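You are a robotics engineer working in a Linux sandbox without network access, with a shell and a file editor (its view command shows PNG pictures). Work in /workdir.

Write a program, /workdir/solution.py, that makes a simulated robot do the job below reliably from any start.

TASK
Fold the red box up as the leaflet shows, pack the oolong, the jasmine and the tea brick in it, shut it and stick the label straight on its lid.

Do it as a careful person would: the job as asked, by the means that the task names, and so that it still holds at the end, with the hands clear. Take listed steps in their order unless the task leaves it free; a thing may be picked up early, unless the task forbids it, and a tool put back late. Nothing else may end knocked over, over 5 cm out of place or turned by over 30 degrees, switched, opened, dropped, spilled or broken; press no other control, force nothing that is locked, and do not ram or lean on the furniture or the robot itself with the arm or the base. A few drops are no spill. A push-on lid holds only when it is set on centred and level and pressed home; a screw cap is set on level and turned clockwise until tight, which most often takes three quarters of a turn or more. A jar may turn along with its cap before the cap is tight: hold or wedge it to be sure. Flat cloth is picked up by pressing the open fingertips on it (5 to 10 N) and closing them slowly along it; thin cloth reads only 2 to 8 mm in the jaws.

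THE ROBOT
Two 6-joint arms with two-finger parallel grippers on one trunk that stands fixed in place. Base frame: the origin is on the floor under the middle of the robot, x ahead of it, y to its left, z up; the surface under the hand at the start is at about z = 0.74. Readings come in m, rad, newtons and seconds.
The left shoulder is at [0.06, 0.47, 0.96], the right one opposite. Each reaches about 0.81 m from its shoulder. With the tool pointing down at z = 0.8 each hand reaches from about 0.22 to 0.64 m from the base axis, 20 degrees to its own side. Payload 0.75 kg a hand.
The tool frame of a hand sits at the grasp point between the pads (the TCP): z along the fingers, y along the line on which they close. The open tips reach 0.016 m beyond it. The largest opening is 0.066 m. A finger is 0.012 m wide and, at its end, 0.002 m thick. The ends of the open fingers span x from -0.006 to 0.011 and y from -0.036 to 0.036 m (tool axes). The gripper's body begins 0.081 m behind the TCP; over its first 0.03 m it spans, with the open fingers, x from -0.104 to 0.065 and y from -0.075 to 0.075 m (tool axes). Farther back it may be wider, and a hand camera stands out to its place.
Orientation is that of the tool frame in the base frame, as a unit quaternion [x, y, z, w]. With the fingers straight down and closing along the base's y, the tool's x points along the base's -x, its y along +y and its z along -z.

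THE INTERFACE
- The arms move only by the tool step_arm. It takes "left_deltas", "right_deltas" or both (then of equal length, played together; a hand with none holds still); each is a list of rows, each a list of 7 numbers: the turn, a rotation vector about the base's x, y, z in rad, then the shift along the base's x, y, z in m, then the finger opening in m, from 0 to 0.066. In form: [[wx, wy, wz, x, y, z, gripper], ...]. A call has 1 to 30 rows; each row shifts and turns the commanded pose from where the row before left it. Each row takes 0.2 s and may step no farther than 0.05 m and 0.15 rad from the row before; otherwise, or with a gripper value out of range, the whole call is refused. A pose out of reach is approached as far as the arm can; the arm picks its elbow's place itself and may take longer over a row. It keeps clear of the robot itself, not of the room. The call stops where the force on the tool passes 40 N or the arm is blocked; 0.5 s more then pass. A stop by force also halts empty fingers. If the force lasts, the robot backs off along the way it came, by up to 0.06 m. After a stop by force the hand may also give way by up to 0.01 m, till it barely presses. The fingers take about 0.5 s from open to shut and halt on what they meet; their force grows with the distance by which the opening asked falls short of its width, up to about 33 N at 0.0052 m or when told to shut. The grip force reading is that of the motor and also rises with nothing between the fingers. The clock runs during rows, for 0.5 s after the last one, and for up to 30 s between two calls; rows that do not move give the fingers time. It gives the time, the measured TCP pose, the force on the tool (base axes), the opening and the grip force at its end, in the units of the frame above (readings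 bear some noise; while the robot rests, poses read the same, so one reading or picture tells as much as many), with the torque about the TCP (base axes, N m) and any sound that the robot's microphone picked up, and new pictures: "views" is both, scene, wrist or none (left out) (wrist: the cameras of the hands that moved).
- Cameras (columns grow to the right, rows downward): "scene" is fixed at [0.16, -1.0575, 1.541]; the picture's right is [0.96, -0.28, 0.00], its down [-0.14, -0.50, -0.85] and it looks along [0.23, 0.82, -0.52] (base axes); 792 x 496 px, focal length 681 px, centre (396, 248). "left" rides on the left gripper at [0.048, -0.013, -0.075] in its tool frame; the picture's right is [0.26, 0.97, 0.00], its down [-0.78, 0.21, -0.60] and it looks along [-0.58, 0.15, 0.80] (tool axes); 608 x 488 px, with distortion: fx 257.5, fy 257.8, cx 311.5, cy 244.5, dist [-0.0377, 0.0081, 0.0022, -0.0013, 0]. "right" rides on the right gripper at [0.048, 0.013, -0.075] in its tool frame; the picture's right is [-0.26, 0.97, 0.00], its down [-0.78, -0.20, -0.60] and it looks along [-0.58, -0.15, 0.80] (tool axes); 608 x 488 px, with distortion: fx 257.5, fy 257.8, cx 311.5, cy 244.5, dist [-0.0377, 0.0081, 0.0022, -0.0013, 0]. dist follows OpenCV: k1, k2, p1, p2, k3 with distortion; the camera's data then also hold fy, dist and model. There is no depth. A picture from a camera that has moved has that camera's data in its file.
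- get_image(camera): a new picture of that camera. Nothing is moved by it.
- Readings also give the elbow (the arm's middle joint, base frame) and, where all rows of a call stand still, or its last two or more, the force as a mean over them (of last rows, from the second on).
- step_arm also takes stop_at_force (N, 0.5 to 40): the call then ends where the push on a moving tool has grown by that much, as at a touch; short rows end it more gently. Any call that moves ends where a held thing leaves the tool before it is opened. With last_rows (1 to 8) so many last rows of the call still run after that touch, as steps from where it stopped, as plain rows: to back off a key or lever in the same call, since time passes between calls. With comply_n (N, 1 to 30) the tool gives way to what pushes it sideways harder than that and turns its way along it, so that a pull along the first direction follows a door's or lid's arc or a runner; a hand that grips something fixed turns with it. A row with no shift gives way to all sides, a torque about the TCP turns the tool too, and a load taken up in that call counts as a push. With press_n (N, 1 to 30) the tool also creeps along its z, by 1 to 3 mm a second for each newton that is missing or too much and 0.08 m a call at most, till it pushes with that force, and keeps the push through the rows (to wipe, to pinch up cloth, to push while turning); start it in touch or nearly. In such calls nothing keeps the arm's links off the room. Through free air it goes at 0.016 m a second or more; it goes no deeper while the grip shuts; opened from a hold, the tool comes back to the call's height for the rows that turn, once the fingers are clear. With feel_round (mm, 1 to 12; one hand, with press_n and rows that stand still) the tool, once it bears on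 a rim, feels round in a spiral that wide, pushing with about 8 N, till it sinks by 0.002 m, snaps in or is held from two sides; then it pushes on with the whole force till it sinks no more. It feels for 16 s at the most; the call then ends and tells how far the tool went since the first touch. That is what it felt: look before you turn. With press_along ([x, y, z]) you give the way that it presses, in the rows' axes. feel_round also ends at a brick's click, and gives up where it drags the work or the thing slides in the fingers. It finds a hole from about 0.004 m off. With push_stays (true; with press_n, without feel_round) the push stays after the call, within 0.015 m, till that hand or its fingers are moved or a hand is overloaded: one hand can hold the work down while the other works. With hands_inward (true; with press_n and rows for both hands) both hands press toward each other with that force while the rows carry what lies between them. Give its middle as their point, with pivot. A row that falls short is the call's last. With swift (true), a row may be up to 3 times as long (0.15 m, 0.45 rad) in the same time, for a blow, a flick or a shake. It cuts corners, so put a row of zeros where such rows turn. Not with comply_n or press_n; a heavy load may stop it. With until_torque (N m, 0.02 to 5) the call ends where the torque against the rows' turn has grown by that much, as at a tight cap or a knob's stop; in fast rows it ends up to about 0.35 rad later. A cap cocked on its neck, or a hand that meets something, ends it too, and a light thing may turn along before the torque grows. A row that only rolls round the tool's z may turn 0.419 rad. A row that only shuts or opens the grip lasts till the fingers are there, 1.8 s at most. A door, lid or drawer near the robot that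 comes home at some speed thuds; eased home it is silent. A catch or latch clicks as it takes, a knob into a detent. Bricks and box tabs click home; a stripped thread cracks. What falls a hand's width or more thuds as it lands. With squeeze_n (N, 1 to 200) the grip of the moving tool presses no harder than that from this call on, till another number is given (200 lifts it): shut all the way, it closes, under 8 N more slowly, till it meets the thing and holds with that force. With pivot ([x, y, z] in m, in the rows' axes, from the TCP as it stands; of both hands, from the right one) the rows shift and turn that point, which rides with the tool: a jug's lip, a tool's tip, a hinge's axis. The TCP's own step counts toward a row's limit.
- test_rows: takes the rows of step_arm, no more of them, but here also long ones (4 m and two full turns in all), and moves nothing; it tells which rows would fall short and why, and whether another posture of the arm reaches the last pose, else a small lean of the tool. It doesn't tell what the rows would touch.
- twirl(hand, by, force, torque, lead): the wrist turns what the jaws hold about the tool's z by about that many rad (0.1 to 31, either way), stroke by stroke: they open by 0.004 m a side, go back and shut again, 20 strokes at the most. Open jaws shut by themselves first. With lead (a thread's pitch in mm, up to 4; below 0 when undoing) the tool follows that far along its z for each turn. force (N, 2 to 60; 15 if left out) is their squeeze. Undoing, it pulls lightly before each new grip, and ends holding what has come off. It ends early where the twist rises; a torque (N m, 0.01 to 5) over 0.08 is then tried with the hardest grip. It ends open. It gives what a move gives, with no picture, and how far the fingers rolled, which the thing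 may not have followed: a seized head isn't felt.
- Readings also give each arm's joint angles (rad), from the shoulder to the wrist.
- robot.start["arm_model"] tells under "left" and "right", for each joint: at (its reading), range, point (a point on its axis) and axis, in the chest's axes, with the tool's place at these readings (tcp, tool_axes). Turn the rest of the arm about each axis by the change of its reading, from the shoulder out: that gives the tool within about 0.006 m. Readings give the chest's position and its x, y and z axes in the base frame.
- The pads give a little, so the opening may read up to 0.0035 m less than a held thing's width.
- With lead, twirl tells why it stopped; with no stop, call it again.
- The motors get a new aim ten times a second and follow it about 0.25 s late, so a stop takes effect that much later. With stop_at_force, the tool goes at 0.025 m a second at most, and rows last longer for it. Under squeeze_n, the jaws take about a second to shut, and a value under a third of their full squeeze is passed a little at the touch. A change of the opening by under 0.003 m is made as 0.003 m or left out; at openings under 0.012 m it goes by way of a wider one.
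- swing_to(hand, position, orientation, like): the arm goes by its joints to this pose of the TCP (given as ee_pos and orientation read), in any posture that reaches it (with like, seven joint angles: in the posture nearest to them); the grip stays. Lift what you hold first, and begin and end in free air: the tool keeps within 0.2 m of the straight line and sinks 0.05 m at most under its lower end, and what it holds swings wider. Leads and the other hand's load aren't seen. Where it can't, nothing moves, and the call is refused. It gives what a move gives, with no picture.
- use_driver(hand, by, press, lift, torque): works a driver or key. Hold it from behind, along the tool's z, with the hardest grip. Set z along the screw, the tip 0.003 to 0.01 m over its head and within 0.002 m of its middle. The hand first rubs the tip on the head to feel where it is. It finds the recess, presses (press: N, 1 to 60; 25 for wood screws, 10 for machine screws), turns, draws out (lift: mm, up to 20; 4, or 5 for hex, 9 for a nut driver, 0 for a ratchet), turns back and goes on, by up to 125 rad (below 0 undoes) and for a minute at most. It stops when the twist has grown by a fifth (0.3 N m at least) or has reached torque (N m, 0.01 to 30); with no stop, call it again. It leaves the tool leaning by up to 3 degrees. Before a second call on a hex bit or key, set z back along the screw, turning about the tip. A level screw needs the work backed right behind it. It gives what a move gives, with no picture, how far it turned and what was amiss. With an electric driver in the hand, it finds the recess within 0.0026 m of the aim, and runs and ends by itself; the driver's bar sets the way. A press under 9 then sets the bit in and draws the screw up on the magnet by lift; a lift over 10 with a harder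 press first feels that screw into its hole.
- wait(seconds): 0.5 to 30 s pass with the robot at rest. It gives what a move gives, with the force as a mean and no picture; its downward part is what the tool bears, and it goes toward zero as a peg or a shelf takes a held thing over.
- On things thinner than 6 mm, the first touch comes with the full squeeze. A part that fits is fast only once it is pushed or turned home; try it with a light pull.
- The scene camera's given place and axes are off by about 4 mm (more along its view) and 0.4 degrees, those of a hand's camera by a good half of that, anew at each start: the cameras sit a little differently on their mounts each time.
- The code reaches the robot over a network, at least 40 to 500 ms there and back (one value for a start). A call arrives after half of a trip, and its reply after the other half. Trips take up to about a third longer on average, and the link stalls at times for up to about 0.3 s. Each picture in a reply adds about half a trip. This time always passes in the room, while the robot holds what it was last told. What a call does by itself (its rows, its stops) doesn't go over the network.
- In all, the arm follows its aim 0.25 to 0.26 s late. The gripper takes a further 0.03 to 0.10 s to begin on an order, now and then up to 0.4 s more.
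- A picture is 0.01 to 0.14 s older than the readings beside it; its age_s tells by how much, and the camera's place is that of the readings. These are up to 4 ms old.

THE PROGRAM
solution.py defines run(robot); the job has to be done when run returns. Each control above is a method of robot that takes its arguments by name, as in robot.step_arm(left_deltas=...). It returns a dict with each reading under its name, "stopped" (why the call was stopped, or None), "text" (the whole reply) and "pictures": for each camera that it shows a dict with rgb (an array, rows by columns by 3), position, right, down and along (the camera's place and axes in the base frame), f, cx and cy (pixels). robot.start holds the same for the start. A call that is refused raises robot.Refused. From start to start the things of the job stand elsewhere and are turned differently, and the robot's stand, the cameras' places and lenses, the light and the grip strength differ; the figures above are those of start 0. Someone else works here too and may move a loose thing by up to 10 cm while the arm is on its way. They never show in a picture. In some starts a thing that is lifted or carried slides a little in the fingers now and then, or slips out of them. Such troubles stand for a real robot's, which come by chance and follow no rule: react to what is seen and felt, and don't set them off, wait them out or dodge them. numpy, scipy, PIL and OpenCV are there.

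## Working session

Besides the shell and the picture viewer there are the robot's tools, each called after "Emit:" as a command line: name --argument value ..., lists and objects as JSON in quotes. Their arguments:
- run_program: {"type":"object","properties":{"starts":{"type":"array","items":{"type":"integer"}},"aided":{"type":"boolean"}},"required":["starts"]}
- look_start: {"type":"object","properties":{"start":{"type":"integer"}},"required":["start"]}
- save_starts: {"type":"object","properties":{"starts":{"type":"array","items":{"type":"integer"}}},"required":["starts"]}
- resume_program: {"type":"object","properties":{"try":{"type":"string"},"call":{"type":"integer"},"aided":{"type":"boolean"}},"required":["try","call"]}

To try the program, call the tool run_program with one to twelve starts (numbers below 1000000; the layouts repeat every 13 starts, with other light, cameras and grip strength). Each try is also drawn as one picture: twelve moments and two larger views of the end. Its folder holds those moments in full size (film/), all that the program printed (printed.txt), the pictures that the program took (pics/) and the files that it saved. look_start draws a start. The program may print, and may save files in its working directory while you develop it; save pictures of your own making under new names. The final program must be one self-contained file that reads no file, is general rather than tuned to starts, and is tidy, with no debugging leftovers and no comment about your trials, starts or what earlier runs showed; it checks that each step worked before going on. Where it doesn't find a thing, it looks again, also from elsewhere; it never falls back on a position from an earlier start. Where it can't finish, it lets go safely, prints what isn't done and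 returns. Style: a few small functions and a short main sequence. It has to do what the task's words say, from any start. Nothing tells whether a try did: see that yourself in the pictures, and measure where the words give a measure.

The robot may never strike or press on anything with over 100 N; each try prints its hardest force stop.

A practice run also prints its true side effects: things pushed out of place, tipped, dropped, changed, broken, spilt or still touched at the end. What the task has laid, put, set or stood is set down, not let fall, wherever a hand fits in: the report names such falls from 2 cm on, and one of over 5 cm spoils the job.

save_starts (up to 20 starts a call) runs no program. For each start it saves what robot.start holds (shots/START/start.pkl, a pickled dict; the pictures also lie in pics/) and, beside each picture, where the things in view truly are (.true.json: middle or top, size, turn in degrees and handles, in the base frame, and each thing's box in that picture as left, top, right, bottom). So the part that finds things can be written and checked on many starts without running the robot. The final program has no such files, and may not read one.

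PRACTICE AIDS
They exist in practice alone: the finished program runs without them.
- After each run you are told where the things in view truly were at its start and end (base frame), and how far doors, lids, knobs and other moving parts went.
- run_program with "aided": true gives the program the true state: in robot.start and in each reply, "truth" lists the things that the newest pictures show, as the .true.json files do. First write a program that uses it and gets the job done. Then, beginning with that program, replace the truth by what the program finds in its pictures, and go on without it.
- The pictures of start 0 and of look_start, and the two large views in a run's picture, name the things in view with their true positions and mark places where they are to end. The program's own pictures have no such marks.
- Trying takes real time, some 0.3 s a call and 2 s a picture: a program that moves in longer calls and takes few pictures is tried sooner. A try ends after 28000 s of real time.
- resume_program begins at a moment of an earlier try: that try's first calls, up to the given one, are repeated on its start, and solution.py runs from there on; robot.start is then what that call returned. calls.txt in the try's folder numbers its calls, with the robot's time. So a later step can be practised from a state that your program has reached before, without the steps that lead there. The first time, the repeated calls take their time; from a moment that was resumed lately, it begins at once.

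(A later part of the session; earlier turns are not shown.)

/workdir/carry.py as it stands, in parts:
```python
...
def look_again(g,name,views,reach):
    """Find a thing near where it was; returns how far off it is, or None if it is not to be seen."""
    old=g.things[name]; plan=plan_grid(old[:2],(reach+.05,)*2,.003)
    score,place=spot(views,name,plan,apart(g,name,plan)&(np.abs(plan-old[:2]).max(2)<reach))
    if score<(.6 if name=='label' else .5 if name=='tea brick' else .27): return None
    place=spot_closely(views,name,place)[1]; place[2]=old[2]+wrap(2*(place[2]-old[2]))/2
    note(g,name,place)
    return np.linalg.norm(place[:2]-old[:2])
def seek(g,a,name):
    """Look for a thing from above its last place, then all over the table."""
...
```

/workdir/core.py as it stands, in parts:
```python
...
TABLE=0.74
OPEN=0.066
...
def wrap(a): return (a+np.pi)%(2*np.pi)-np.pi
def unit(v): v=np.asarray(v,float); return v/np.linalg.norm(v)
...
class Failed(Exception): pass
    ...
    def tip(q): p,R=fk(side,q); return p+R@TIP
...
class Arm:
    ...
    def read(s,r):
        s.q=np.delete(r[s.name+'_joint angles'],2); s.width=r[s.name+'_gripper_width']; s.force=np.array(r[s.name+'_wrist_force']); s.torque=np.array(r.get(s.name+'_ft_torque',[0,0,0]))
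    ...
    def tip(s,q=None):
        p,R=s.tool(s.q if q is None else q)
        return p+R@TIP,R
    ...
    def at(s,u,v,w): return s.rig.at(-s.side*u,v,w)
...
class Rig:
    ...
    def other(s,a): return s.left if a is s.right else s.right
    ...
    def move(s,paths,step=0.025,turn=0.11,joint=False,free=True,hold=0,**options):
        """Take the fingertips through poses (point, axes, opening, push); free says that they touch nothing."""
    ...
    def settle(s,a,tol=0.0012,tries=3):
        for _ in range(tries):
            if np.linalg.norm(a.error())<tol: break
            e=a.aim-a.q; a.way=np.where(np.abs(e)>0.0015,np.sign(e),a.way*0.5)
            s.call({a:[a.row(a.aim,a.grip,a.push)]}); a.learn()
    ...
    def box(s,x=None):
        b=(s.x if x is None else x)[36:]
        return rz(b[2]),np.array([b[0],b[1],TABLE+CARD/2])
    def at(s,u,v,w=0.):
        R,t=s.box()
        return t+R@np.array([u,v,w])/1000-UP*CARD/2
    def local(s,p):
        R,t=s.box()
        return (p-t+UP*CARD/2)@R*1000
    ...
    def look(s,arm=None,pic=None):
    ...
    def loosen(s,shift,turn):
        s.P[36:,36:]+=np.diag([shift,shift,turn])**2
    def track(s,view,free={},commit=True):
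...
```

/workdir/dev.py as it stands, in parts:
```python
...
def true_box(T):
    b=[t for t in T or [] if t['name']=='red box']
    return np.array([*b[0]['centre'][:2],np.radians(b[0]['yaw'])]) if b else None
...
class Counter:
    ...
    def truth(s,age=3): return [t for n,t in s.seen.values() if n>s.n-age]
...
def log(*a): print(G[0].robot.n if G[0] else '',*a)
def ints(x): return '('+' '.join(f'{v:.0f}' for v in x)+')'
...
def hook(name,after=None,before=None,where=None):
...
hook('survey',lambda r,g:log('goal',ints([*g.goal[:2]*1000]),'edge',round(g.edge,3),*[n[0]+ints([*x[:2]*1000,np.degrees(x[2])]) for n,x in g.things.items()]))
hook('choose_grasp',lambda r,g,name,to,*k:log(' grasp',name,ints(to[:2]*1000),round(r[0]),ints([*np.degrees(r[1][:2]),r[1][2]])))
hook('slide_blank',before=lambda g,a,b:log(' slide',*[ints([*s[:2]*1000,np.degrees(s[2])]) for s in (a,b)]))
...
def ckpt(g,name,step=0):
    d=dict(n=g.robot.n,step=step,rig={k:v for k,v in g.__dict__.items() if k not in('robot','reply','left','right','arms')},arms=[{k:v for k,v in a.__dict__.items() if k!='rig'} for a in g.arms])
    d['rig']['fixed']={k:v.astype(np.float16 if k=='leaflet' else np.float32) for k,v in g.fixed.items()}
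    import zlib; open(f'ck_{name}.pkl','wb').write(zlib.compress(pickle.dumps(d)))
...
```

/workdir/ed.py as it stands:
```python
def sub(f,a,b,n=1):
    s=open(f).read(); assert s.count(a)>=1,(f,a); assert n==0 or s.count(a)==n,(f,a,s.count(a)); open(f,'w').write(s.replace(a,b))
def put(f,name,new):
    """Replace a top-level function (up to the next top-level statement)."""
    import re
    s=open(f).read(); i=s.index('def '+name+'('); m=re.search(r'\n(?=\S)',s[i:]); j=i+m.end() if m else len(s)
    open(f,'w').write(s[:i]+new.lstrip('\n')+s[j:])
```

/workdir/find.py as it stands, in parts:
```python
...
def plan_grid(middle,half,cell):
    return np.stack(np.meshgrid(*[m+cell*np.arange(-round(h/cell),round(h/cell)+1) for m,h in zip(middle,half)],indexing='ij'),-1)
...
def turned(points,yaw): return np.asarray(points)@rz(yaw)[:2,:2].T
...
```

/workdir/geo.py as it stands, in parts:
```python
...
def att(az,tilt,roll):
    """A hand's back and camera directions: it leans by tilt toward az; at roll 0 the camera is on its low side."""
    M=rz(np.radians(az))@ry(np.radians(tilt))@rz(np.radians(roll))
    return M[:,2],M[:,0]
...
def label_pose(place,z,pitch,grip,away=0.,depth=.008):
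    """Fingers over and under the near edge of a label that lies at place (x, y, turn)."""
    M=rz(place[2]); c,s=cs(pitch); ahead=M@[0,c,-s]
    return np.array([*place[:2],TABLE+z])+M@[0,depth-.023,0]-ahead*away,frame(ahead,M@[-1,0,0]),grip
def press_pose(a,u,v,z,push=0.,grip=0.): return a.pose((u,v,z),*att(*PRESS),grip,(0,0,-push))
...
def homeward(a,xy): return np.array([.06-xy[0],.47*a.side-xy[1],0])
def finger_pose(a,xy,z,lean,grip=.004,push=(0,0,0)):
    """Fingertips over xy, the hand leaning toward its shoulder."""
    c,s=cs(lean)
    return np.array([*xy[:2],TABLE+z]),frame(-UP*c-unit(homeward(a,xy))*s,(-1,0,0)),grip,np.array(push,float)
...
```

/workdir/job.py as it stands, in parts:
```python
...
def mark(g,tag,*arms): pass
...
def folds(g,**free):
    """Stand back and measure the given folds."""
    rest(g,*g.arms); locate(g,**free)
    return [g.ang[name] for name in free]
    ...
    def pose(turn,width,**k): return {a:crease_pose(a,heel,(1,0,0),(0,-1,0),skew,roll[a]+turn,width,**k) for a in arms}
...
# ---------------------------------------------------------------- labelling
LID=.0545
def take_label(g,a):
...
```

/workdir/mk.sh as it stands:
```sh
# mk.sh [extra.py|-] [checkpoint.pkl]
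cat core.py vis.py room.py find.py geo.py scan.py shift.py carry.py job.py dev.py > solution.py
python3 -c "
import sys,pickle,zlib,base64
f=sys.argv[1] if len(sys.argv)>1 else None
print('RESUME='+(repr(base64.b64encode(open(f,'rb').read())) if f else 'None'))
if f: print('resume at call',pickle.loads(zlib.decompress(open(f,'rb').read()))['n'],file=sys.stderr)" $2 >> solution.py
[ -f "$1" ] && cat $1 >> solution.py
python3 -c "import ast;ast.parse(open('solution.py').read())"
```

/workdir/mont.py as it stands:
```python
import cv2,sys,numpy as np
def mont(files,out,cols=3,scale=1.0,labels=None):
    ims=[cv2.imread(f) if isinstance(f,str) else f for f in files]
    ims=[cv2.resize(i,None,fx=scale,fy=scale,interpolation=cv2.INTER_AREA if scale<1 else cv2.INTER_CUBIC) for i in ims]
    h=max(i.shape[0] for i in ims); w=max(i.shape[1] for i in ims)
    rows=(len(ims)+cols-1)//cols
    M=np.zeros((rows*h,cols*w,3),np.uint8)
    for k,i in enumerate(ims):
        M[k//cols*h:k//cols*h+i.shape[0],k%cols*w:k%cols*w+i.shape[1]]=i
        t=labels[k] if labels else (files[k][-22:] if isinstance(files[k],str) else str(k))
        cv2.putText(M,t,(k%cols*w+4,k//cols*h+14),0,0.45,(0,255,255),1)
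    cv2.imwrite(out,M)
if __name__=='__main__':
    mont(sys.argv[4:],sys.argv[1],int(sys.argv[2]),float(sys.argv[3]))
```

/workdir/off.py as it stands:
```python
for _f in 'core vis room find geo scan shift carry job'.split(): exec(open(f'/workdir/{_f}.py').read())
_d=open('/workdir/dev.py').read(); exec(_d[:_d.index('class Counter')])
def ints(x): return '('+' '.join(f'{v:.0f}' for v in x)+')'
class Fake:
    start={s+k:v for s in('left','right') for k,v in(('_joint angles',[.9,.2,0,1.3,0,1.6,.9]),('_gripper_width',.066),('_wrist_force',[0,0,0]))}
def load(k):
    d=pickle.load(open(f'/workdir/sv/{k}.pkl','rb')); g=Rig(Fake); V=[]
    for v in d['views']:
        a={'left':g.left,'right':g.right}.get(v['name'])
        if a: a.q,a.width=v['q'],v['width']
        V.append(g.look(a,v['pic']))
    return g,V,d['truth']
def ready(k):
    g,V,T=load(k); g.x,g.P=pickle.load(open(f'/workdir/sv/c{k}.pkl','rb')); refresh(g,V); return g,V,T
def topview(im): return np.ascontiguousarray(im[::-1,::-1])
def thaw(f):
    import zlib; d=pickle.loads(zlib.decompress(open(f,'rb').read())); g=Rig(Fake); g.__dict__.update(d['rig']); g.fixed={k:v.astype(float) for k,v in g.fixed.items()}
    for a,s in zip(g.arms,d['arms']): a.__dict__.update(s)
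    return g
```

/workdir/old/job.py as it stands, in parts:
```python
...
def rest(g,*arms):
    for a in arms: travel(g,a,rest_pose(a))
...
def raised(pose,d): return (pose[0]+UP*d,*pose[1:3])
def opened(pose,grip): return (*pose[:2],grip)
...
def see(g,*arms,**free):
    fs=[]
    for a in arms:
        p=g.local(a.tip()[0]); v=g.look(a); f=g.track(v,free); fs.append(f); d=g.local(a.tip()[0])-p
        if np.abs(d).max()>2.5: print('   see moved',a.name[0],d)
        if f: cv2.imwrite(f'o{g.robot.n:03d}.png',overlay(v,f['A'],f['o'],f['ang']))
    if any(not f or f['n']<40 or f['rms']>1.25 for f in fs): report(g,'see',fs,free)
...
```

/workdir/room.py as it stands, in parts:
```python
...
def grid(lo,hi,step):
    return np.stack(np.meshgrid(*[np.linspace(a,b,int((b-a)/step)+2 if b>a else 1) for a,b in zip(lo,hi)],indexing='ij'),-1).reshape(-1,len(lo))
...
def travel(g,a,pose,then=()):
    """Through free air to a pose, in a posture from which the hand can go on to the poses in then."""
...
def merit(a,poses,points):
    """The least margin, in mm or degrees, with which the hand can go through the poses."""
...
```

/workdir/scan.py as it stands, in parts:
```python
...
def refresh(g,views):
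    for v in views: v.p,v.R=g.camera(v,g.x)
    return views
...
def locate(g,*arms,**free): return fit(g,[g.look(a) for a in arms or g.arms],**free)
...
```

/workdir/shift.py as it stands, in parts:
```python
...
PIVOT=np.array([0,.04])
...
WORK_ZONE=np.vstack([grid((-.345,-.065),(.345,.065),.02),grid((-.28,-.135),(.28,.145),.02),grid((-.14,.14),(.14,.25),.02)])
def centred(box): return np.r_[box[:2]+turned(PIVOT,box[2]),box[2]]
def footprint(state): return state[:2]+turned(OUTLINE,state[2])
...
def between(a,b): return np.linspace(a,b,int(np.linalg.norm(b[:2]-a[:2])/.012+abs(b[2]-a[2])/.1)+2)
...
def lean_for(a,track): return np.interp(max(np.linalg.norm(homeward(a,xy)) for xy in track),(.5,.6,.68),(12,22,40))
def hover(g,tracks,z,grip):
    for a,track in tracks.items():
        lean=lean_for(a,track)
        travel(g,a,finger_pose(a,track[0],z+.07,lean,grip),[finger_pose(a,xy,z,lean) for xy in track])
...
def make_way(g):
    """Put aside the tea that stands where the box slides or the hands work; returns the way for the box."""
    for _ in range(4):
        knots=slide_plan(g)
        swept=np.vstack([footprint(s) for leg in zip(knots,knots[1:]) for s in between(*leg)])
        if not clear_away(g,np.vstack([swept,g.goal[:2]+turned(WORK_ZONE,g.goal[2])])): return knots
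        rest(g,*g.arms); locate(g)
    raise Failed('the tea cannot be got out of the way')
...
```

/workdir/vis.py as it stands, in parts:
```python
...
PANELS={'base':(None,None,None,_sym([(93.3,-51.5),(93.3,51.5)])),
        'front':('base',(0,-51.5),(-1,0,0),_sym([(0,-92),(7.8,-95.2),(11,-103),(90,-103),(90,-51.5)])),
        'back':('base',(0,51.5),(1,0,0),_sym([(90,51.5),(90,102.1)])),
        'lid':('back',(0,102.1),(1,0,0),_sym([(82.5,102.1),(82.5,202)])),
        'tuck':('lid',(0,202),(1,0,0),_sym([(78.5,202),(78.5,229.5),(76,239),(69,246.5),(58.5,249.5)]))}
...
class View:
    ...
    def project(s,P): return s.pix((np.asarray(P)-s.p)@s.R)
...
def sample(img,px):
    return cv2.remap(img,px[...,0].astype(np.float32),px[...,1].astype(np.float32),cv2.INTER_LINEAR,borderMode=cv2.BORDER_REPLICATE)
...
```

View /workdir/v/a.png

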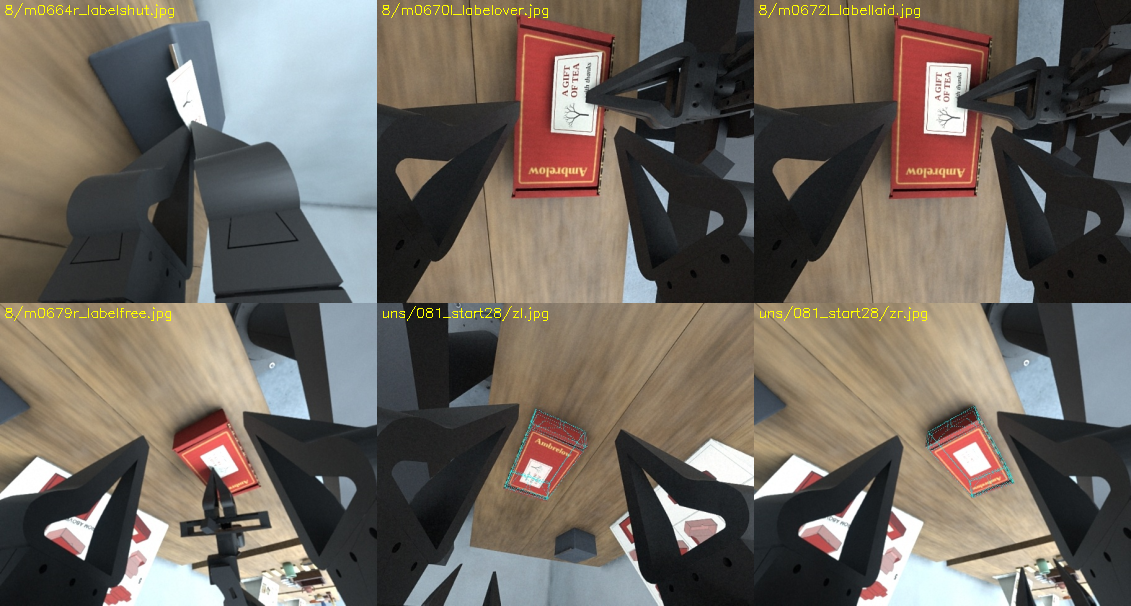

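View /workdir/runs/081_start28/film.png

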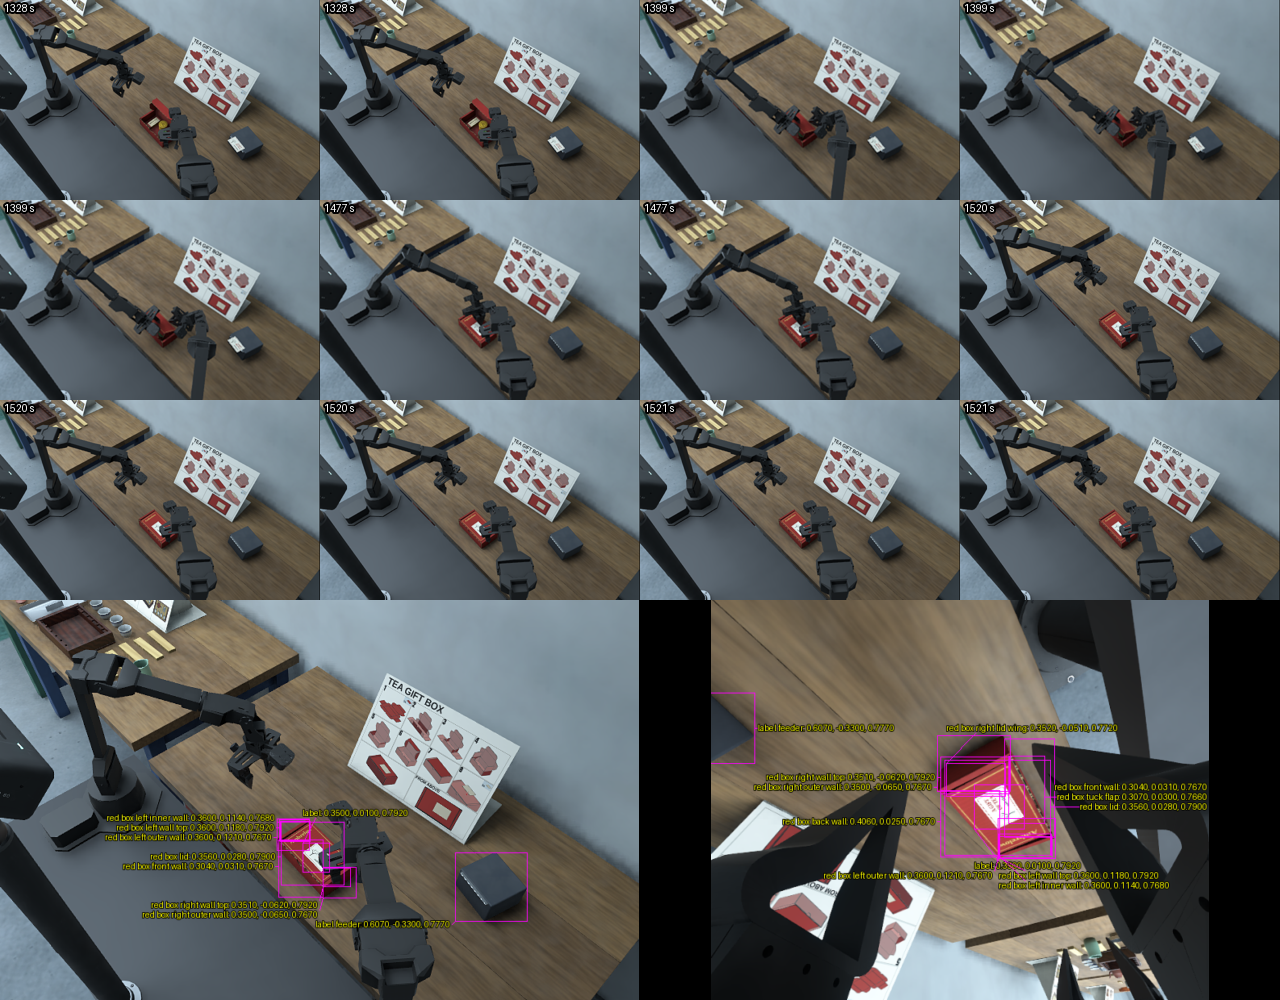

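```bash
cd /workdir; cat find.py; sed -n 1,200p runs/081_start28/calls.txt | tail -50 | cut -c1-110 | awk 'NR%4==0'
```

```text
# ---------------------------------------------------------------- finding things
SIZE={'oolong':(.046,.046,.036),'jasmine':(.046,.046,.036),'tea brick':(.076,.032,.022),'label':(.074,.046,.075)}
CELL=.005
def plan_grid(middle,half,cell):
    return np.stack(np.meshgrid(*[m+cell*np.arange(-round(h/cell),round(h/cell)+1) for m,h in zip(middle,half)],indexing='ij'),-1)
PLAN=plan_grid((.5,0),(.4,.7),CELL)
def plan_view(view,image,plan=PLAN,height=0.):
    """The image as it lies on a level over the table, seen from above, and where the view shows that level."""
    Q=(np.dstack([plan,np.full(plan.shape[:2],TABLE+height)])-view.p)@view.R; px=view.pix(Q)
    shown=(Q[...,2]>.04)&(px>2).all(2)&(px<[view.w-3,view.h-3]).all(2)&(sample(view.hidden,px)==0)
    return sample(image,px)*shown,shown.astype(np.float32)
def mosaic(views,shade,plan=PLAN,height=0.):
    """The mean of a shade over the views that show each place; steep views count most."""
    total,weight=0,1e-4
    for v in views:
        image,shown=plan_view(v,v.shades[shade],plan,height); rise=v.p[2]-TABLE-height
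        steep=(rise**2/(rise**2+((plan-v.p[:2])**2).sum(2))).astype(np.float32)**2
        total,weight=total+image*steep,weight+shown*steep
    return total/weight,weight
def ramp(x,lo,hi): return np.clip((x-lo)/(hi-lo),0,1).astype(np.float32)
def shade(view):
    """How far each pixel is red, green, yellow, pale or wooden, judged against the wood in the same picture."""
    light=np.log(view.im+6); r,g,b=np.moveaxis(light,2,0); lit=view.bright>42
    wooden=lit&(view.redness<.33)&(r>b+.1)&(r>g+.02)&(view.hidden==0)
    r,g,b=np.moveaxis(light-np.median(light[wooden] if wooden.any() else light[0],0),2,0)
    view.shades={'red':ramp(view.redness,.3,.5)*lit,'green':ramp(g-r,.2,.36)*ramp(g-b,-.3,-.15),'yellow':ramp(g-b,.2,.42)*ramp(g-r,.3,.2)*ramp(g-r,-.3,-.15),
                 'pale':ramp(b,.35,.62),'wood':ramp(np.abs(g-r),.12,.06)*ramp(np.abs(g-b),.2,.12)*ramp(np.abs(b),.7,.5)}
    view.shades['oolong']=np.maximum(view.shades['green'],.5*view.shades['pale'])
    view.shades['jasmine']=np.maximum(view.shades['yellow'],.5*view.shades['pale'])
def stamp(outlines,cell,n):
    """Outlines drawn into a square of cells around their origin."""
    m=np.zeros((2*n+1,2*n+1),np.uint8)
    for C in outlines: cv2.fillPoly(m,[np.round((C/cell+n)[:,::-1]*8).astype(np.int32)],255,shift=3)
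    return m.astype(np.float32)/255
def slide(image,kernel): return cv2.filter2D(image,-1,kernel/kernel.sum(),borderType=cv2.BORDER_CONSTANT)
def turned(points,yaw): return np.asarray(points)@rz(yaw)[:2,:2].T
def oblong(u0,u1,half): return np.array([(u0,-half),(u1,-half),(u1,half),(u0,half)])
def best_of(scores,plan):
    """The highest score with its place and turn, from a picture of scores for each turn."""
    yaw=max(scores,key=lambda k:scores[k].max())
    return scores[yaw].max(),np.r_[plan.reshape(-1,2)[scores[yaw].argmax()],yaw]
def spot_blank(views):
    red,weight=mosaic(views,'red'); votes=(2*red-1)*np.minimum(weight*5,1)
    return best_of({yaw:slide(votes,stamp([turned(C,yaw) for C in CORNERS.values()],CELL,55)) for yaw in np.radians(range(-180,180,5))},PLAN)
def spot(views,name,plan,allowed=1.,yaws=range(0,180,10)):
    """Where the top of a thing stands out most from what lies around it."""
    l,w,h=SIZE[name]; cell=plan[1,0,0]-plan[0,0,0]; n=int(.06/cell); rim=.008
    image,weight=mosaic(views,name if l==w else 'pale',plan,h); shown=np.minimum(weight*8,1)
    def contrast(top,inner,outer):
        inside=stamp([top],cell,n); ring=stamp([outer],cell,n)-stamp([inner],cell,n)
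        return slide(image*shown,inside)-slide(image*shown,ring)/(slide(shown,ring)+.05)
    if l==w:
        disc=np.array([cs(a) for a in range(0,360,15)])*l/2; middle=plan.mean((0,1))
        smear=np.mean([(v.p[:2]-middle)*h/(v.p[2]-TABLE) for v in views],0) if len(views)<3 else np.zeros(2)
        def outline(disc): return cv2.convexHull(np.vstack([disc,disc+smear]).astype(np.float32))[:,0]
        return best_of({0.:contrast(disc,outline(disc),outline(disc*(1+2*rim/l)))*allowed},plan)
    red=mosaic(views,'red',plan,h)[0]*shown; scores={}; end=l/2-.008*(name=='tea brick')
    for yaw in np.radians(yaws):
        top=turned(oblong(-end,end,w/2),yaw)
        scores[yaw]=contrast(top,top,turned(oblong(-end-rim,end+rim,w/2+rim),yaw))*allowed
        if end<l/2: scores[yaw]*=.75+.25*slide(red,stamp([turned(oblong(k*end,k*l/2,w/2),yaw) for k in (1,-1)],cell,n))
    return best_of(scores,plan)
def spot_closely(views,name,place,reach=.02):
    """The same on a fine grid around a place."""
    if reach>.02: place=spot(views,name,plan_grid(place[:2],(reach+.05,)*2,.003))[1]
    plan=plan_grid(place[:2],(.07,.07),.001)
    return spot(views,name,plan,np.abs(plan-place[:2]).max(2)<.02,np.degrees(place[2])+np.arange(-12,13,1.5))
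def map_table(views):
    """The table's near edge, its free top and the foot of the leaflet."""
    wood,red,pale=(mosaic(views,name)[0] for name in ('wood','red','pale')); y=PLAN[0,:,1]
    edge=PLAN[np.argmax(np.median(np.maximum(wood,red)[:,np.abs(y)<.4],1)>.5),0,0]
    sheet=cv2.morphologyEx(((pale>.55)&(PLAN[...,0]>edge+.2)&(np.abs(y)<.4)).astype(np.uint8),cv2.MORPH_OPEN,np.ones((1,9)))
    count,parts,stats,_=cv2.connectedComponentsWithStats(sheet); foot=np.zeros((0,2))
    if count>1:
        sheet=parts==1+stats[1:,cv2.CC_STAT_AREA].argmax(); columns=np.flatnonzero(sheet.any(0))
        foot=PLAN[sheet.argmax(0)[columns],columns]
    top=cv2.morphologyEx((np.maximum(wood,red)>.5).astype(np.uint8),cv2.MORPH_CLOSE,np.ones((17,17)))
    return edge,(top>0)&(PLAN[...,0]>edge)&(np.abs(y)<.62),foot
154 300.2 s step_arm
158 312.8 s get_image
162 321.8 s step_arm
166 332.2 s step_arm
170 339.2 s get_image
174 349.5 s get_image
178 355.5 s step_arm
182 370.0 s step_arm
186 381.0 s step_arm
190 386.6 s get_image
194 396.7 s step_arm
198 403.9 s step_arm
```

```bash
cd /workdir && cat > /tmp/p.py <<'EOF'
exec(open('ed.py').read())
s=open('job.py').read(); i=s.index('LID=.0545'); j=s.index('STEPS=(')
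s=s[:i]+'''LABEL_PLACE=np.array([22.,0.,0.])
def label_error(g,view,z,pitch):
    """How far the label lies from its place on the lid, in mm and degrees; None if it is not there."""
    plan=plan_grid(LABEL_PLACE[:2],(65,50),1); R,t=g.box(); refresh(g,[view])
    points=np.dstack([plan,z-plan[...,1]*np.tan(np.radians(pitch))])@R.T/1000+t
    white=cv2.morphologyEx((sample(view.shades['pale'],view.project(points))>.6).astype(np.uint8),cv2.MORPH_OPEN,np.ones((2,2)))
    outline=max(cv2.findContours(white,cv2.RETR_EXTERNAL,cv2.CHAIN_APPROX_NONE)[0],key=cv2.contourArea,default=None)
    if outline is None or cv2.contourArea(cv2.convexHull(outline))<1900: return None
    corners=cv2.boxPoints(cv2.minAreaRect(outline))[:,::-1]; du,dv=max(np.diff(corners,axis=0),key=np.linalg.norm)
    return np.r_[corners.mean(0)-(65.5,50.5),np.degrees(wrap(2*np.arctan2(dv,du))/2)]
def take_label(g,a):
    """Pinch the label's free edge, peel it off the feeder and bring it over the lid."""
    travel(g,a,finger_pose(a,g.things['label'][:2]+unit(homeward(a,g.things['label']))[:2]*.03,.22,10,OPEN))
    if look_again(g,'label',[g.look(a)],.04) is None: seek(g,a,'label')
    place=g.things['label']; lid=np.r_[g.at(*LABEL_PLACE)[:2],g.x[38]]
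    def poses(pitch): return [label_pose(place,.076,pitch,.03,.04),label_pose(place,.076,pitch,.03),label_pose(place,.08,pitch,0,.012),label_pose(place,.095,pitch,0,.05),label_pose(lid,.11,32,0)]
    way=poses(max((16,24,32),key=lambda pitch:min(merit(a,poses(pitch),np.zeros((0,3))),14)-pitch/10))
    travel(g,a,way[0],way[1:]); g.move({a:way[1]},step=.008); g.settle(a)
    g.move({a:opened(way[1],0)},free=False,hold=3,squeeze_n=200); mark(g,'label shut',a)
    g.move({a:way[2]},free=False,step=.003); g.move({a:way[3]},free=False,step=.008)
    del g.fixed['label']; g.move({a:way[4]},step=.03)
def aim_label(g,a):
    """Hold the label square over its place, as the other hand's camera sees it; returns the hand's aim."""
    b=g.other(a); aim=LABEL_PLACE.copy(); travel(g,b,press_pose(b,10,10,130,grip=OPEN)); see(g,b)
    for _ in range(4):
        place=np.r_[g.at(*aim[:2])[:2],g.x[38]+np.radians(aim[2])]
        g.move({a:label_pose(place,.087,32,0)},step=.01); g.settle(a); mark(g,'label over',b)
        error=label_error(g,g.look(b),g.local(a.tip()[0])[2]-13,33)
        if error is None or np.abs(error).max()<1.5: break
        aim-=error
    return None if error is None else place
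def lay_label(g,a,place):
    """Lay the label down and let go of it while the other hand pins it."""
    b=g.other(a); g.move({a:label_pose(place,.064,32,0)},step=.003,free=False); mark(g,'label laid',b)
    g.move({b:press_pose(b,-18,12,64)},step=.012); g.move({b:press_pose(b,-18,12,54,6)},step=.004,free=False)
    g.move({a:label_pose(place,.067,32,.008)},free=False,hold=3)
    out=label_pose(place,.066,32,.008); out=(out[0]-g.box()[0][:,1]*.014,*out[1:])
    g.move({a:out},step=.002,free=False); g.move({a:raised(out,.06)},step=.008,free=False); rest(g,a); mark(g,'label free',a)
    g.move({b:press_pose(b,-18,12,55)},free=False); g.move({b:press_pose(b,-18,12,64)},free=False)
def dab_label(g,a):
    """Press the label on, from its middle outward."""
    for du,v in ((0,0),(0,-17),(28,-17),(28,0),(28,16),(0,16),(-28,16),(-28,0),(-28,-17)):
        u=-LABEL_PLACE[0]-du
        g.move({a:[press_pose(a,u,v,64),press_pose(a,u,v,55)]},free=False,step=.008)
        g.move({a:press_pose(a,u,v,54,6)},free=False,hold=1); g.move({a:[press_pose(a,u,v,55),press_pose(a,u,v,64)]},free=False)
    g.move({a:press_pose(a,10,10,130,grip=OPEN)},free=False)
def stick_label(g):
    b,a=g.arms
    for _ in range(3):
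        take_label(g,a); place=aim_label(g,a)
        if place is not None: break
        rest(g,a,b)
    else: raise Failed('the label does not come off the feeder')
    lay_label(g,a,place); dab_label(g,b); see(g,b); error=label_error(g,g.look(b),51.5,0); lid=folds(g,lid=8)[0]
    if error is None or np.abs(error).max()>9: raise Failed('the label is not straight in its place')
    if lid<84: raise Failed('the lid has come open')
'''+s[j:]
open('job.py','w').write(s)
sub('dev.py',"hook('choose_grasp'","hook('label_error',lambda r,g,v,z,p:log('  label error',None if r is None else r,round(z)))\nhook('choose_grasp'")
EOF
python3 /tmp/p.py; cat > e.py <<'EOF'
@trial
def run(g,L,R):
    stick_label(g)
    travel(g,L,L.pose((75,-75,75),*att(-30,60,180),OPEN)); mark(g,'label side',L)
    travel(g,L,L.pose((40,-35,70),*att(-30,70,180),OPEN)); mark(g,'label side',L)
EOF
sh mk.sh e.py runs/081_start28/ck_9.pkl
```

```text
resume at call 657
```

Emit:
resume_program --try "runs/081_start28" --call 657 --aided true

```text
start 28: the program ran to its end; ended at 1562 s after 75 calls; force stops 0; side effects: none; picture: runs/082_start28/film.png
truly, at the start (base frame, m): red box middle [0.394, 0.049, 0.741], turned -100.0 degrees; oolong middle [0.266, 0.235, 0.758], turned 122.0 degrees; red box inside top [0.398, 0.048, 0.743], turned -100.0 degrees; jasmine middle [0.618, 0.382, 0.758], turned 112.0 degrees; tea brick middle [0.508, 0.286, 0.751], turned 75.0 degrees; label middle [0.549, -0.314, 0.815], turned -105.0 degrees; red box right outer wall middle [0.374, -0.069, 0.741], turned to -0.0 degrees (shut 90.0, open 0.0); red box right front ear middle [0.3, -0.049, 0.741], turned to -0.0 degrees (shut 90.0, open 0.0); red box right wall top middle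 [0.369, -0.097, 0.741], turned to -0.0 degrees (shut 90.0, open 0.0); red box right inner wall middle [0.364, -0.125, 0.741], turned to 0.0 degrees (shut 90.0, open 0.0); red box left inner wall middle [0.424, 0.222, 0.741], turned to 0.0 degrees (shut 90.0, open 0.0); red box right back ear middle [0.449, -0.075, 0.741], turned to 0.0 degrees (shut 90.0, open 0.0); red box front wall middle [0.318, 0.062, 0.741], turned to 0.0 degrees (shut 90.0, open 0.0); red box left wall top middle [0.419, 0.194, 0.741], turned to -0.0 degrees (shut 90.0, open 0.0); red box left outer wall middle [0.414, 0.166, 0.741], turned to -0.0 degrees (shut 90.0, open 0.0); red box left front ear middle [0.338, 0.172, 0.741], turned to -0.0 degrees (shut 90.0, open 0.0)
truly, at the end (base frame, m): red box middle [0.355, 0.029, 0.741], turned -94.0 degrees; label middle [0.354, 0.009, 0.792], turned -94.0 degrees; red box left wall top middle [0.361, 0.119, 0.792], turned to 92.2 degrees (shut 90.0, open 0.0); red box left front ear middle [0.332, 0.121, 0.766], turned to 89.4 degrees (shut 90.0, open 0.0); red box front wall middle [0.304, 0.032, 0.767], turned to 89.3 degrees (shut 90.0, open 0.0); red box tuck flap middle [0.307, 0.032, 0.766], turned to 88.0 degrees (shut 90.0, open 0.0); red box lid middle [0.356, 0.029, 0.79], turned to 91.5 degrees (shut 90.0, open 0.0); red box left lid wing middle [0.361, 0.109, 0.772], turned to 95.3 degrees (shut 90.0, open 0.0); red box left inner wall middle [0.361, 0.115, 0.768], turned to 87.0 degrees (shut 90.0, open 0.0); red box left outer wall middle [0.361, 0.122, 0.767], turned to 89.5 degrees (shut 90.0, open 0.0); red box back wall middle [0.406, 0.026, 0.767], turned to 91.2 degrees (shut 90.0, open 0.0); red box right lid wing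 middle [0.351, -0.05, 0.772], turned to 98.2 degrees (shut 90.0, open 0.0); red box right wall top middle [0.35, -0.061, 0.792], turned to 91.9 degrees (shut 90.0, open 0.0); red box right inner wall middle [0.35, -0.057, 0.768], turned to 87.3 degrees (shut 90.0, open 0.0); red box right outer wall middle [0.349, -0.064, 0.767], turned to 89.4 degrees (shut 90.0, open 0.0); label feeder middle [0.607, -0.33, 0.777], turned -105.0 degrees
truly, parts that move: red box right outer wall turns from 90 (shut) to 0 (open) degrees: -0 at the start, -0 to 89.5 on the way, 89.4 at the end; red box right front ear turns from 90 (shut) to 0 (open) degrees: -0 at the start, -0 to -0 on the way, -0 at the end; red box right wall top turns from 90 (shut) to 0 (open) degrees: -0 at the start, -0 to 92.4 on the way, 91.9 at the end; red box right inner wall turns from 90 (shut) to 0 (open) degrees: 0 at the start, 0 to 87.3 on the way, 87.3 at the end; red box left inner wall turns from 90 (shut) to 0 (open) degrees: 0 at the start, 0 to 87 on the way, 87 at the end; red box right back ear turns from 90 (shut) to 0 (open) degrees: 0 at the start, 0 to 89.4 on the way, 89.4 at the end; red box front wall turns from 90 (shut) to 0 (open) degrees: 0 at the start, 0 to 90 on the way, 89.3 at the end; red box left wall top turns from 90 (shut) to 0 (open) degrees: -0 at the start, -0 to 92.7 on the way, 92.2 at the end
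657  > take_label right
659   look label 2 (557 -313 255) (8 1 815 -105 0)
664  * label shut innerL=87 wingL=95 box(355 31 -94) err(2 3 1) r(332 206 77)e(-1 2 1)w0.0 (338 212 75 -105 17)
669   fit 0.31 box(355 31 -94) err(2 5 0)
669   see 0.29 l box(355 31 -94) err(2 5 0)
674  * label over innerR=87 wingL=95 wingR=98 box(355 31 -94) err(2 5 0) l(-7 9 130)e(1 -1 -0)w64.7 r(22 -15 87)e(0 0 0)w0.0 (25 -7 80 -94 34)
675   label error [-2. -3.  0.] 74
679  * label over innerR=87 wingL=95 wingR=98 box(355 31 -94) err(2 5 0) l(-7 10 130)e(1 0 -0)w64.7 r(25 -12 88)e(1 0 1)w0.0 (27 -5 81 -95 35)
680   label error [ 0. -1.  0.] 75
682  * label laid innerR=87 wingL=95 wingR=98 box(355 31 -94) err(2 5 0) l(-7 10 130)e(1 0 -0)w64.7 r(24 -12 65)e(-0 0 1)w0.0 (26 -3 62 -95 17)
689  * label free innerR=87 wingL=95 wingR=98 box(354 31 -94) err(3 5 0) l(18 11 57)e(0 -1 3)w0.0 (25 -4 54 -94 1)
720   fit 0.58 box(355 29 -94) err(4 5 1)
720   see 0.57 l box(355 29 -94) err(4 5 1)
721   label error [-1.5  1.   0. ] 52
725   fit 0.54 lid=90/92 box(355 29 -94) err(3 3 1)
727  * label side innerL=87 wingL=95 box(355 29 -94) err(3 3 1) l(-68 -77 81)e(7 -2 6)w66.1 (23 -3 52 -94 3)
729  * label side innerL=87 wingL=95 wingR=98 box(355 29 -94) err(3 3 1) l(-37 -37 74)e(3 -2 4)w66.1 (23 -3 52 -94 3)
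729 DONE
732 END back=91 fearL=89 front=89 innerL=87 innerR=87 lid=92 outerL=90 outerR=89 topL=92 topR=92 tuck=88 wingL=95 wingR=98 box(355 29 -94) err(3 3 1)
732 END oolon(46 -10 21 103 0) jasmi(5 26 21 164 0) tea b(-47 4 14 92 0) label(20 0 52 0 3)
```

```bash
cd /workdir && python3 mont.py v/a.png 2 0.9 runs/082_start28/m0726*.jpg runs/082_start28/m0728*.jpg runs/082_start28/o0669.jpg runs/082_start28/m0663*.jpg
```

```text
(no output)
```

View /workdir/v/a.png

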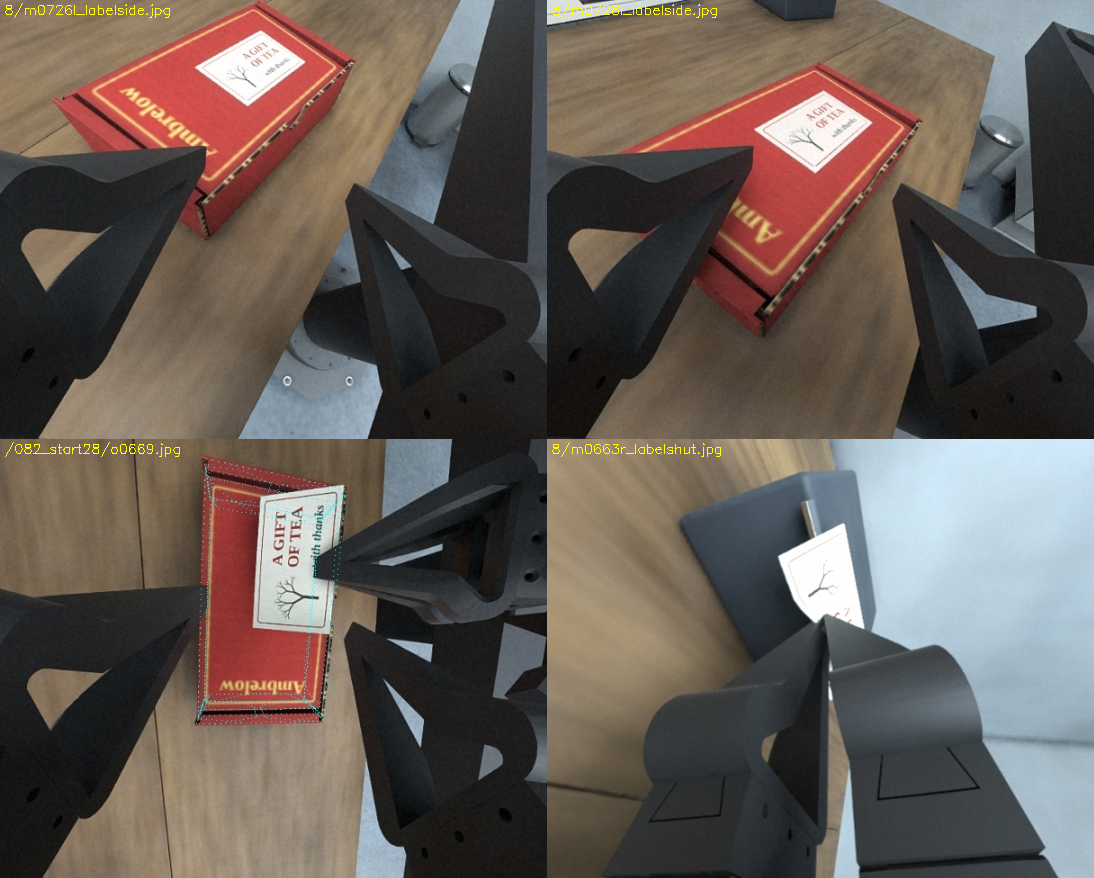

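```bash
cd /workdir && cat > /tmp/p.py <<'EOF'
exec(open('ed.py').read())
sub('job.py',"travel(g,b,press_pose(b,10,10,130,grip=OPEN)); see(g,b)","travel(g,b,press_pose(b,10,10,130,grip=OPEN))")
sub('job.py',"dab_label(g,b); see(g,b); error","dab_label(g,b); error")
sub('job.py',"    plan=plan_grid(LABEL_PLACE[:2],(65,50),1); R,t=g.box(); refresh(g,[view])\n","    g.loosen(.003,.02); g.track(view); plan=plan_grid(LABEL_PLACE[:2],(65,50),1); R,t=g.box()\n")
EOF
python3 /tmp/p.py; cut -c1-200 runs/063_start31/printed.txt | tail -30; cat t_plan.py; python3 t_plan.py 2>&1 | cut -c1-220
```

```text
0 STEP 0 finding the things
37 goal (368 34) edge 0.275 o(497 292 0) t(354 276 40) j(468 385 0) l(411 -361 277)
37 STEP 1 placing the blank
37  grasp tea brick (350 470) 22 (40 60 20)
39   look tea brick 4 (350 276 40) (-4 6 751 40 0)
51   look tea brick 1 (350 471 61) (-4 5 751 60 0)
51  grasp jasmine (510 430) 30 (320 315 20)
53   look jasmine 1 (468 386 0) (-2 7 758 -46 0)
65   look jasmine 2 (512 429 360) (-1 6 758 -51 0)
65  grasp oolong (470 530) 30 (320 315 0)
67   look oolong 1 (497 293 0) (-2 6 758 -98 0)
79   look oolong 2 (469 532 360) (-2 7 758 -103 0)
83   fit 0.90 box(554 -16 90) err(2 3 -0)
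83  slide (516 -13 90) (489 -2 134)
87   fit 0.97 box(554 -16 90) err(0 5 -0)
102   fit 0.90 box(427 205 93) err(1 6 0)
102  grasp jasmine (540 440) 30 (680 315 0)
104   look jasmine 1 (512 430 360) (-1 7 758 -51 0)
113   look jasmine 2 (542 441 360) (-2 6 758 -55 0)
117   fit 0.90 box(427 205 93) err(1 6 0)
117  slide (388 209 93) (398 48 46)
121   fit 0.97 box(427 205 93) err(-1 6 -0)
134   fit 0.92 box(431 37 53) err(0 3 -0)
134  slide (400 65 53) (402 53 4)
138   fit 0.98 box(431 37 53) err(-0 3 -0)
146 STOPPED stopped in row 1 (right hand): the force on the tool passed its limit at 40 N (the readings are from after the
146 FAILED in move from pull : stopped in row 1 (right hand): the force on the tool passed its limit at 40 N (the reading l(80 47 7)e(0 0 0)w5.4 r(-90 12 6)e(0 0 0)w4.0
146 GAVE UP Failed('stopped in row 1 (right hand): the force on the tool passed its limit at 40 N (the readings are from after the stop); the commanded pose is now the measured one') ['slide_blank:799
149 END back=-0 bearR=0 fearL=1 front=0 lid=0 outerL=0 outerR=0 topL=1 topR=0 wingR=0 box(404 25 28) err(27 15 25)
149 END oolon(294 410 18 -131 0) jasmi(316 296 18 -83 0) tea b(163 413 11 32 0) label(-176 -347 75 -111 0)
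exec(open('off.py').read())
import sys
for k in map(int,sys.argv[1:]):
    g,V,T=ready(k); t0=time.time()
    find_blank=lambda g:V; rest=lambda *a:None
    survey(g); t1=time.time(); knots=slide_plan(g); t2=time.time(); room=room_map(g)
    print(k,'goal',ints(g.goal[:2]*1000),'label',round(np.degrees(wrap(g.things['label'][2]))),T['label']['yaw'],*[ints([*s[:2]*1000,np.degrees(s[2])]) for s in knots],'clear',round(1000*clearance(room,np.vstack([between(*l) for l in zip(knots,knots[1:])])).min()),f'{t1-t0:.1f}s {t2-t1:.1f}s')
    zone=np.vstack([*[footprint(s) for leg in zip(knots,knots[1:]) for s in between(*leg)],g.goal[:2]+turned(WORK_ZONE,g.goal[2])]); out=[]
    for n in sorted(SLOTS,key=lambda n:g.things[n][0]):
        if nearest(g.fixed[n],zone).min()<.025:
            to=parking(g,n,zone); t0=time.time(); m,gr=choose_grasp(g,n,to,np.radians((60,90,120,240,270,300) if n=="tea brick" else range(0,360,45)),(0,20,35)); out.append(f'{n[0]}{ints(g.things[n][:2]*1000)}>{ints(to*1000)} {m:.0f}{ints([*np.degrees(gr[:2]),gr[2]])}'); note(g,n,np.r_[to,gr[1]])
    g.x[36:]=g.goal; g.ang=dict(back=90,front=90,**{n+s:v for s in 'LR' for n,v in dict(outer=90,top=90,inner=90,bear=90,fear=90).items()})
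    for n in SLOTS:
        m,gr=choose_grasp(g,n,g.at(*SLOTS[n]),[g.x[38]-np.pi/2],(20,28)); out.append(f'|{n[0]} {m:.0f}'); note(g,n,np.r_[g.at(*SLOTS[n])[:2],gr[1]])
    print('    ',*out)
```

```bash
cd /workdir && cat > /tmp/p.py <<'EOF'
exec(open('ed.py').read())
sub('shift.py',"def centred(box)","""SOLID=np.array([p for _,_,_,poly in PANELS.values() for p in grid((-200,-100),(200,250),6) if cv2.pointPolygonTest(np.float32(poly),tuple(p),True)>15])/1000-PIVOT
def centred(box)""")
put('shift.py','slide_blank','''
def slide_tracks(g,start,end):
    """For each hand the way of a place on the blank that is well away from its slits and edges."""
    spots=turned(SOLID,(start[2]+end[2])/2); near=np.clip(.47-max(start[0],end[0]),-.035,0); tracks={}
    for a in g.arms:
        spot=SOLID[np.linalg.norm(spots-(near,.1*a.side),axis=1).argmin()]
        tracks[a]=[s[:2]+turned(spot,s[2]) for s in between(start,end)]
    return tracks
def slide_blank(g,start,end):
    """One stroke with a fingertip of each hand on either side of the blank's middle."""
    tracks=slide_tracks(g,start,end); hover(g,tracks,.002,0); locate(g)
    if np.linalg.norm(centred(g.x[36:])[:2]-start[:2])>.015: return
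    pull(g,tracks,.002,0)
    g.x[36:]=*(end[:2]-turned(PIVOT,end[2])),wrap(end[2]); rest(g,*g.arms); locate(g)
''')
EOF
python3 /tmp/p.py; cat > e.py <<'EOF'
def st(g,tag):
    g.look(); T=g.robot.truth(1)
    log(tag,ints([*true_box(T)[:2]*1000,np.degrees(true_box(T)[2])]) if true_box(T) is not None else '',*[f"{a.name[0]} F{ints(a.force)} e{ints(a.error()*1000)} z{(a.tip()[0][2]-TABLE)*1000:.1f} q4={np.degrees(a.q[4]):.0f}" for a in g.arms])
def pull(g,tracks,z,grip):
    def pose(a,xy,lift,push=(0,0,0)): return finger_pose(a,xy,z+lift,lean_for(a,tracks[a]),grip,push)
    g.move({a:pose(a,track[0],.009) for a,track in tracks.items()},step=.015); st(g,'over')
    g.move({a:pose(a,track[0],.001,(0,0,-PUSH)) for a,track in tracks.items()},free=False,hold=1); st(g,'down')
    n=len(tracks[g.left])
    for k in range(1,n,2):
        g.move({a:[pose(a,q,.001,np.r_[.4*PUSH*unit(q-p+1e-9),-PUSH]) for p,q in list(zip(track,track[1:]))[k-1:k+1]] for a,track in tracks.items()},step=.012,free=False); st(g,'slide')
    g.move({a:pose(a,a.tip()[0],.002) for a in tracks},free=False); st(g,'unload')
    g.move({a:pose(a,a.tip()[0],.06) for a in tracks},free=False,step=.012); st(g,'up')
PUSH=4
@trial
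def run(g,L,R):
    make_way(g); ckpt(g,'parked',1)
    for k in range(2):
        start,end=make_way(g)[:2]; slide_blank(g,start,start+(end-start)/np.ceil(abs(end[2]-start[2])+.01))
EOF
sh mk.sh e.py runs/063_start31/ck_1.pkl
```

```text
resume at call 37
```

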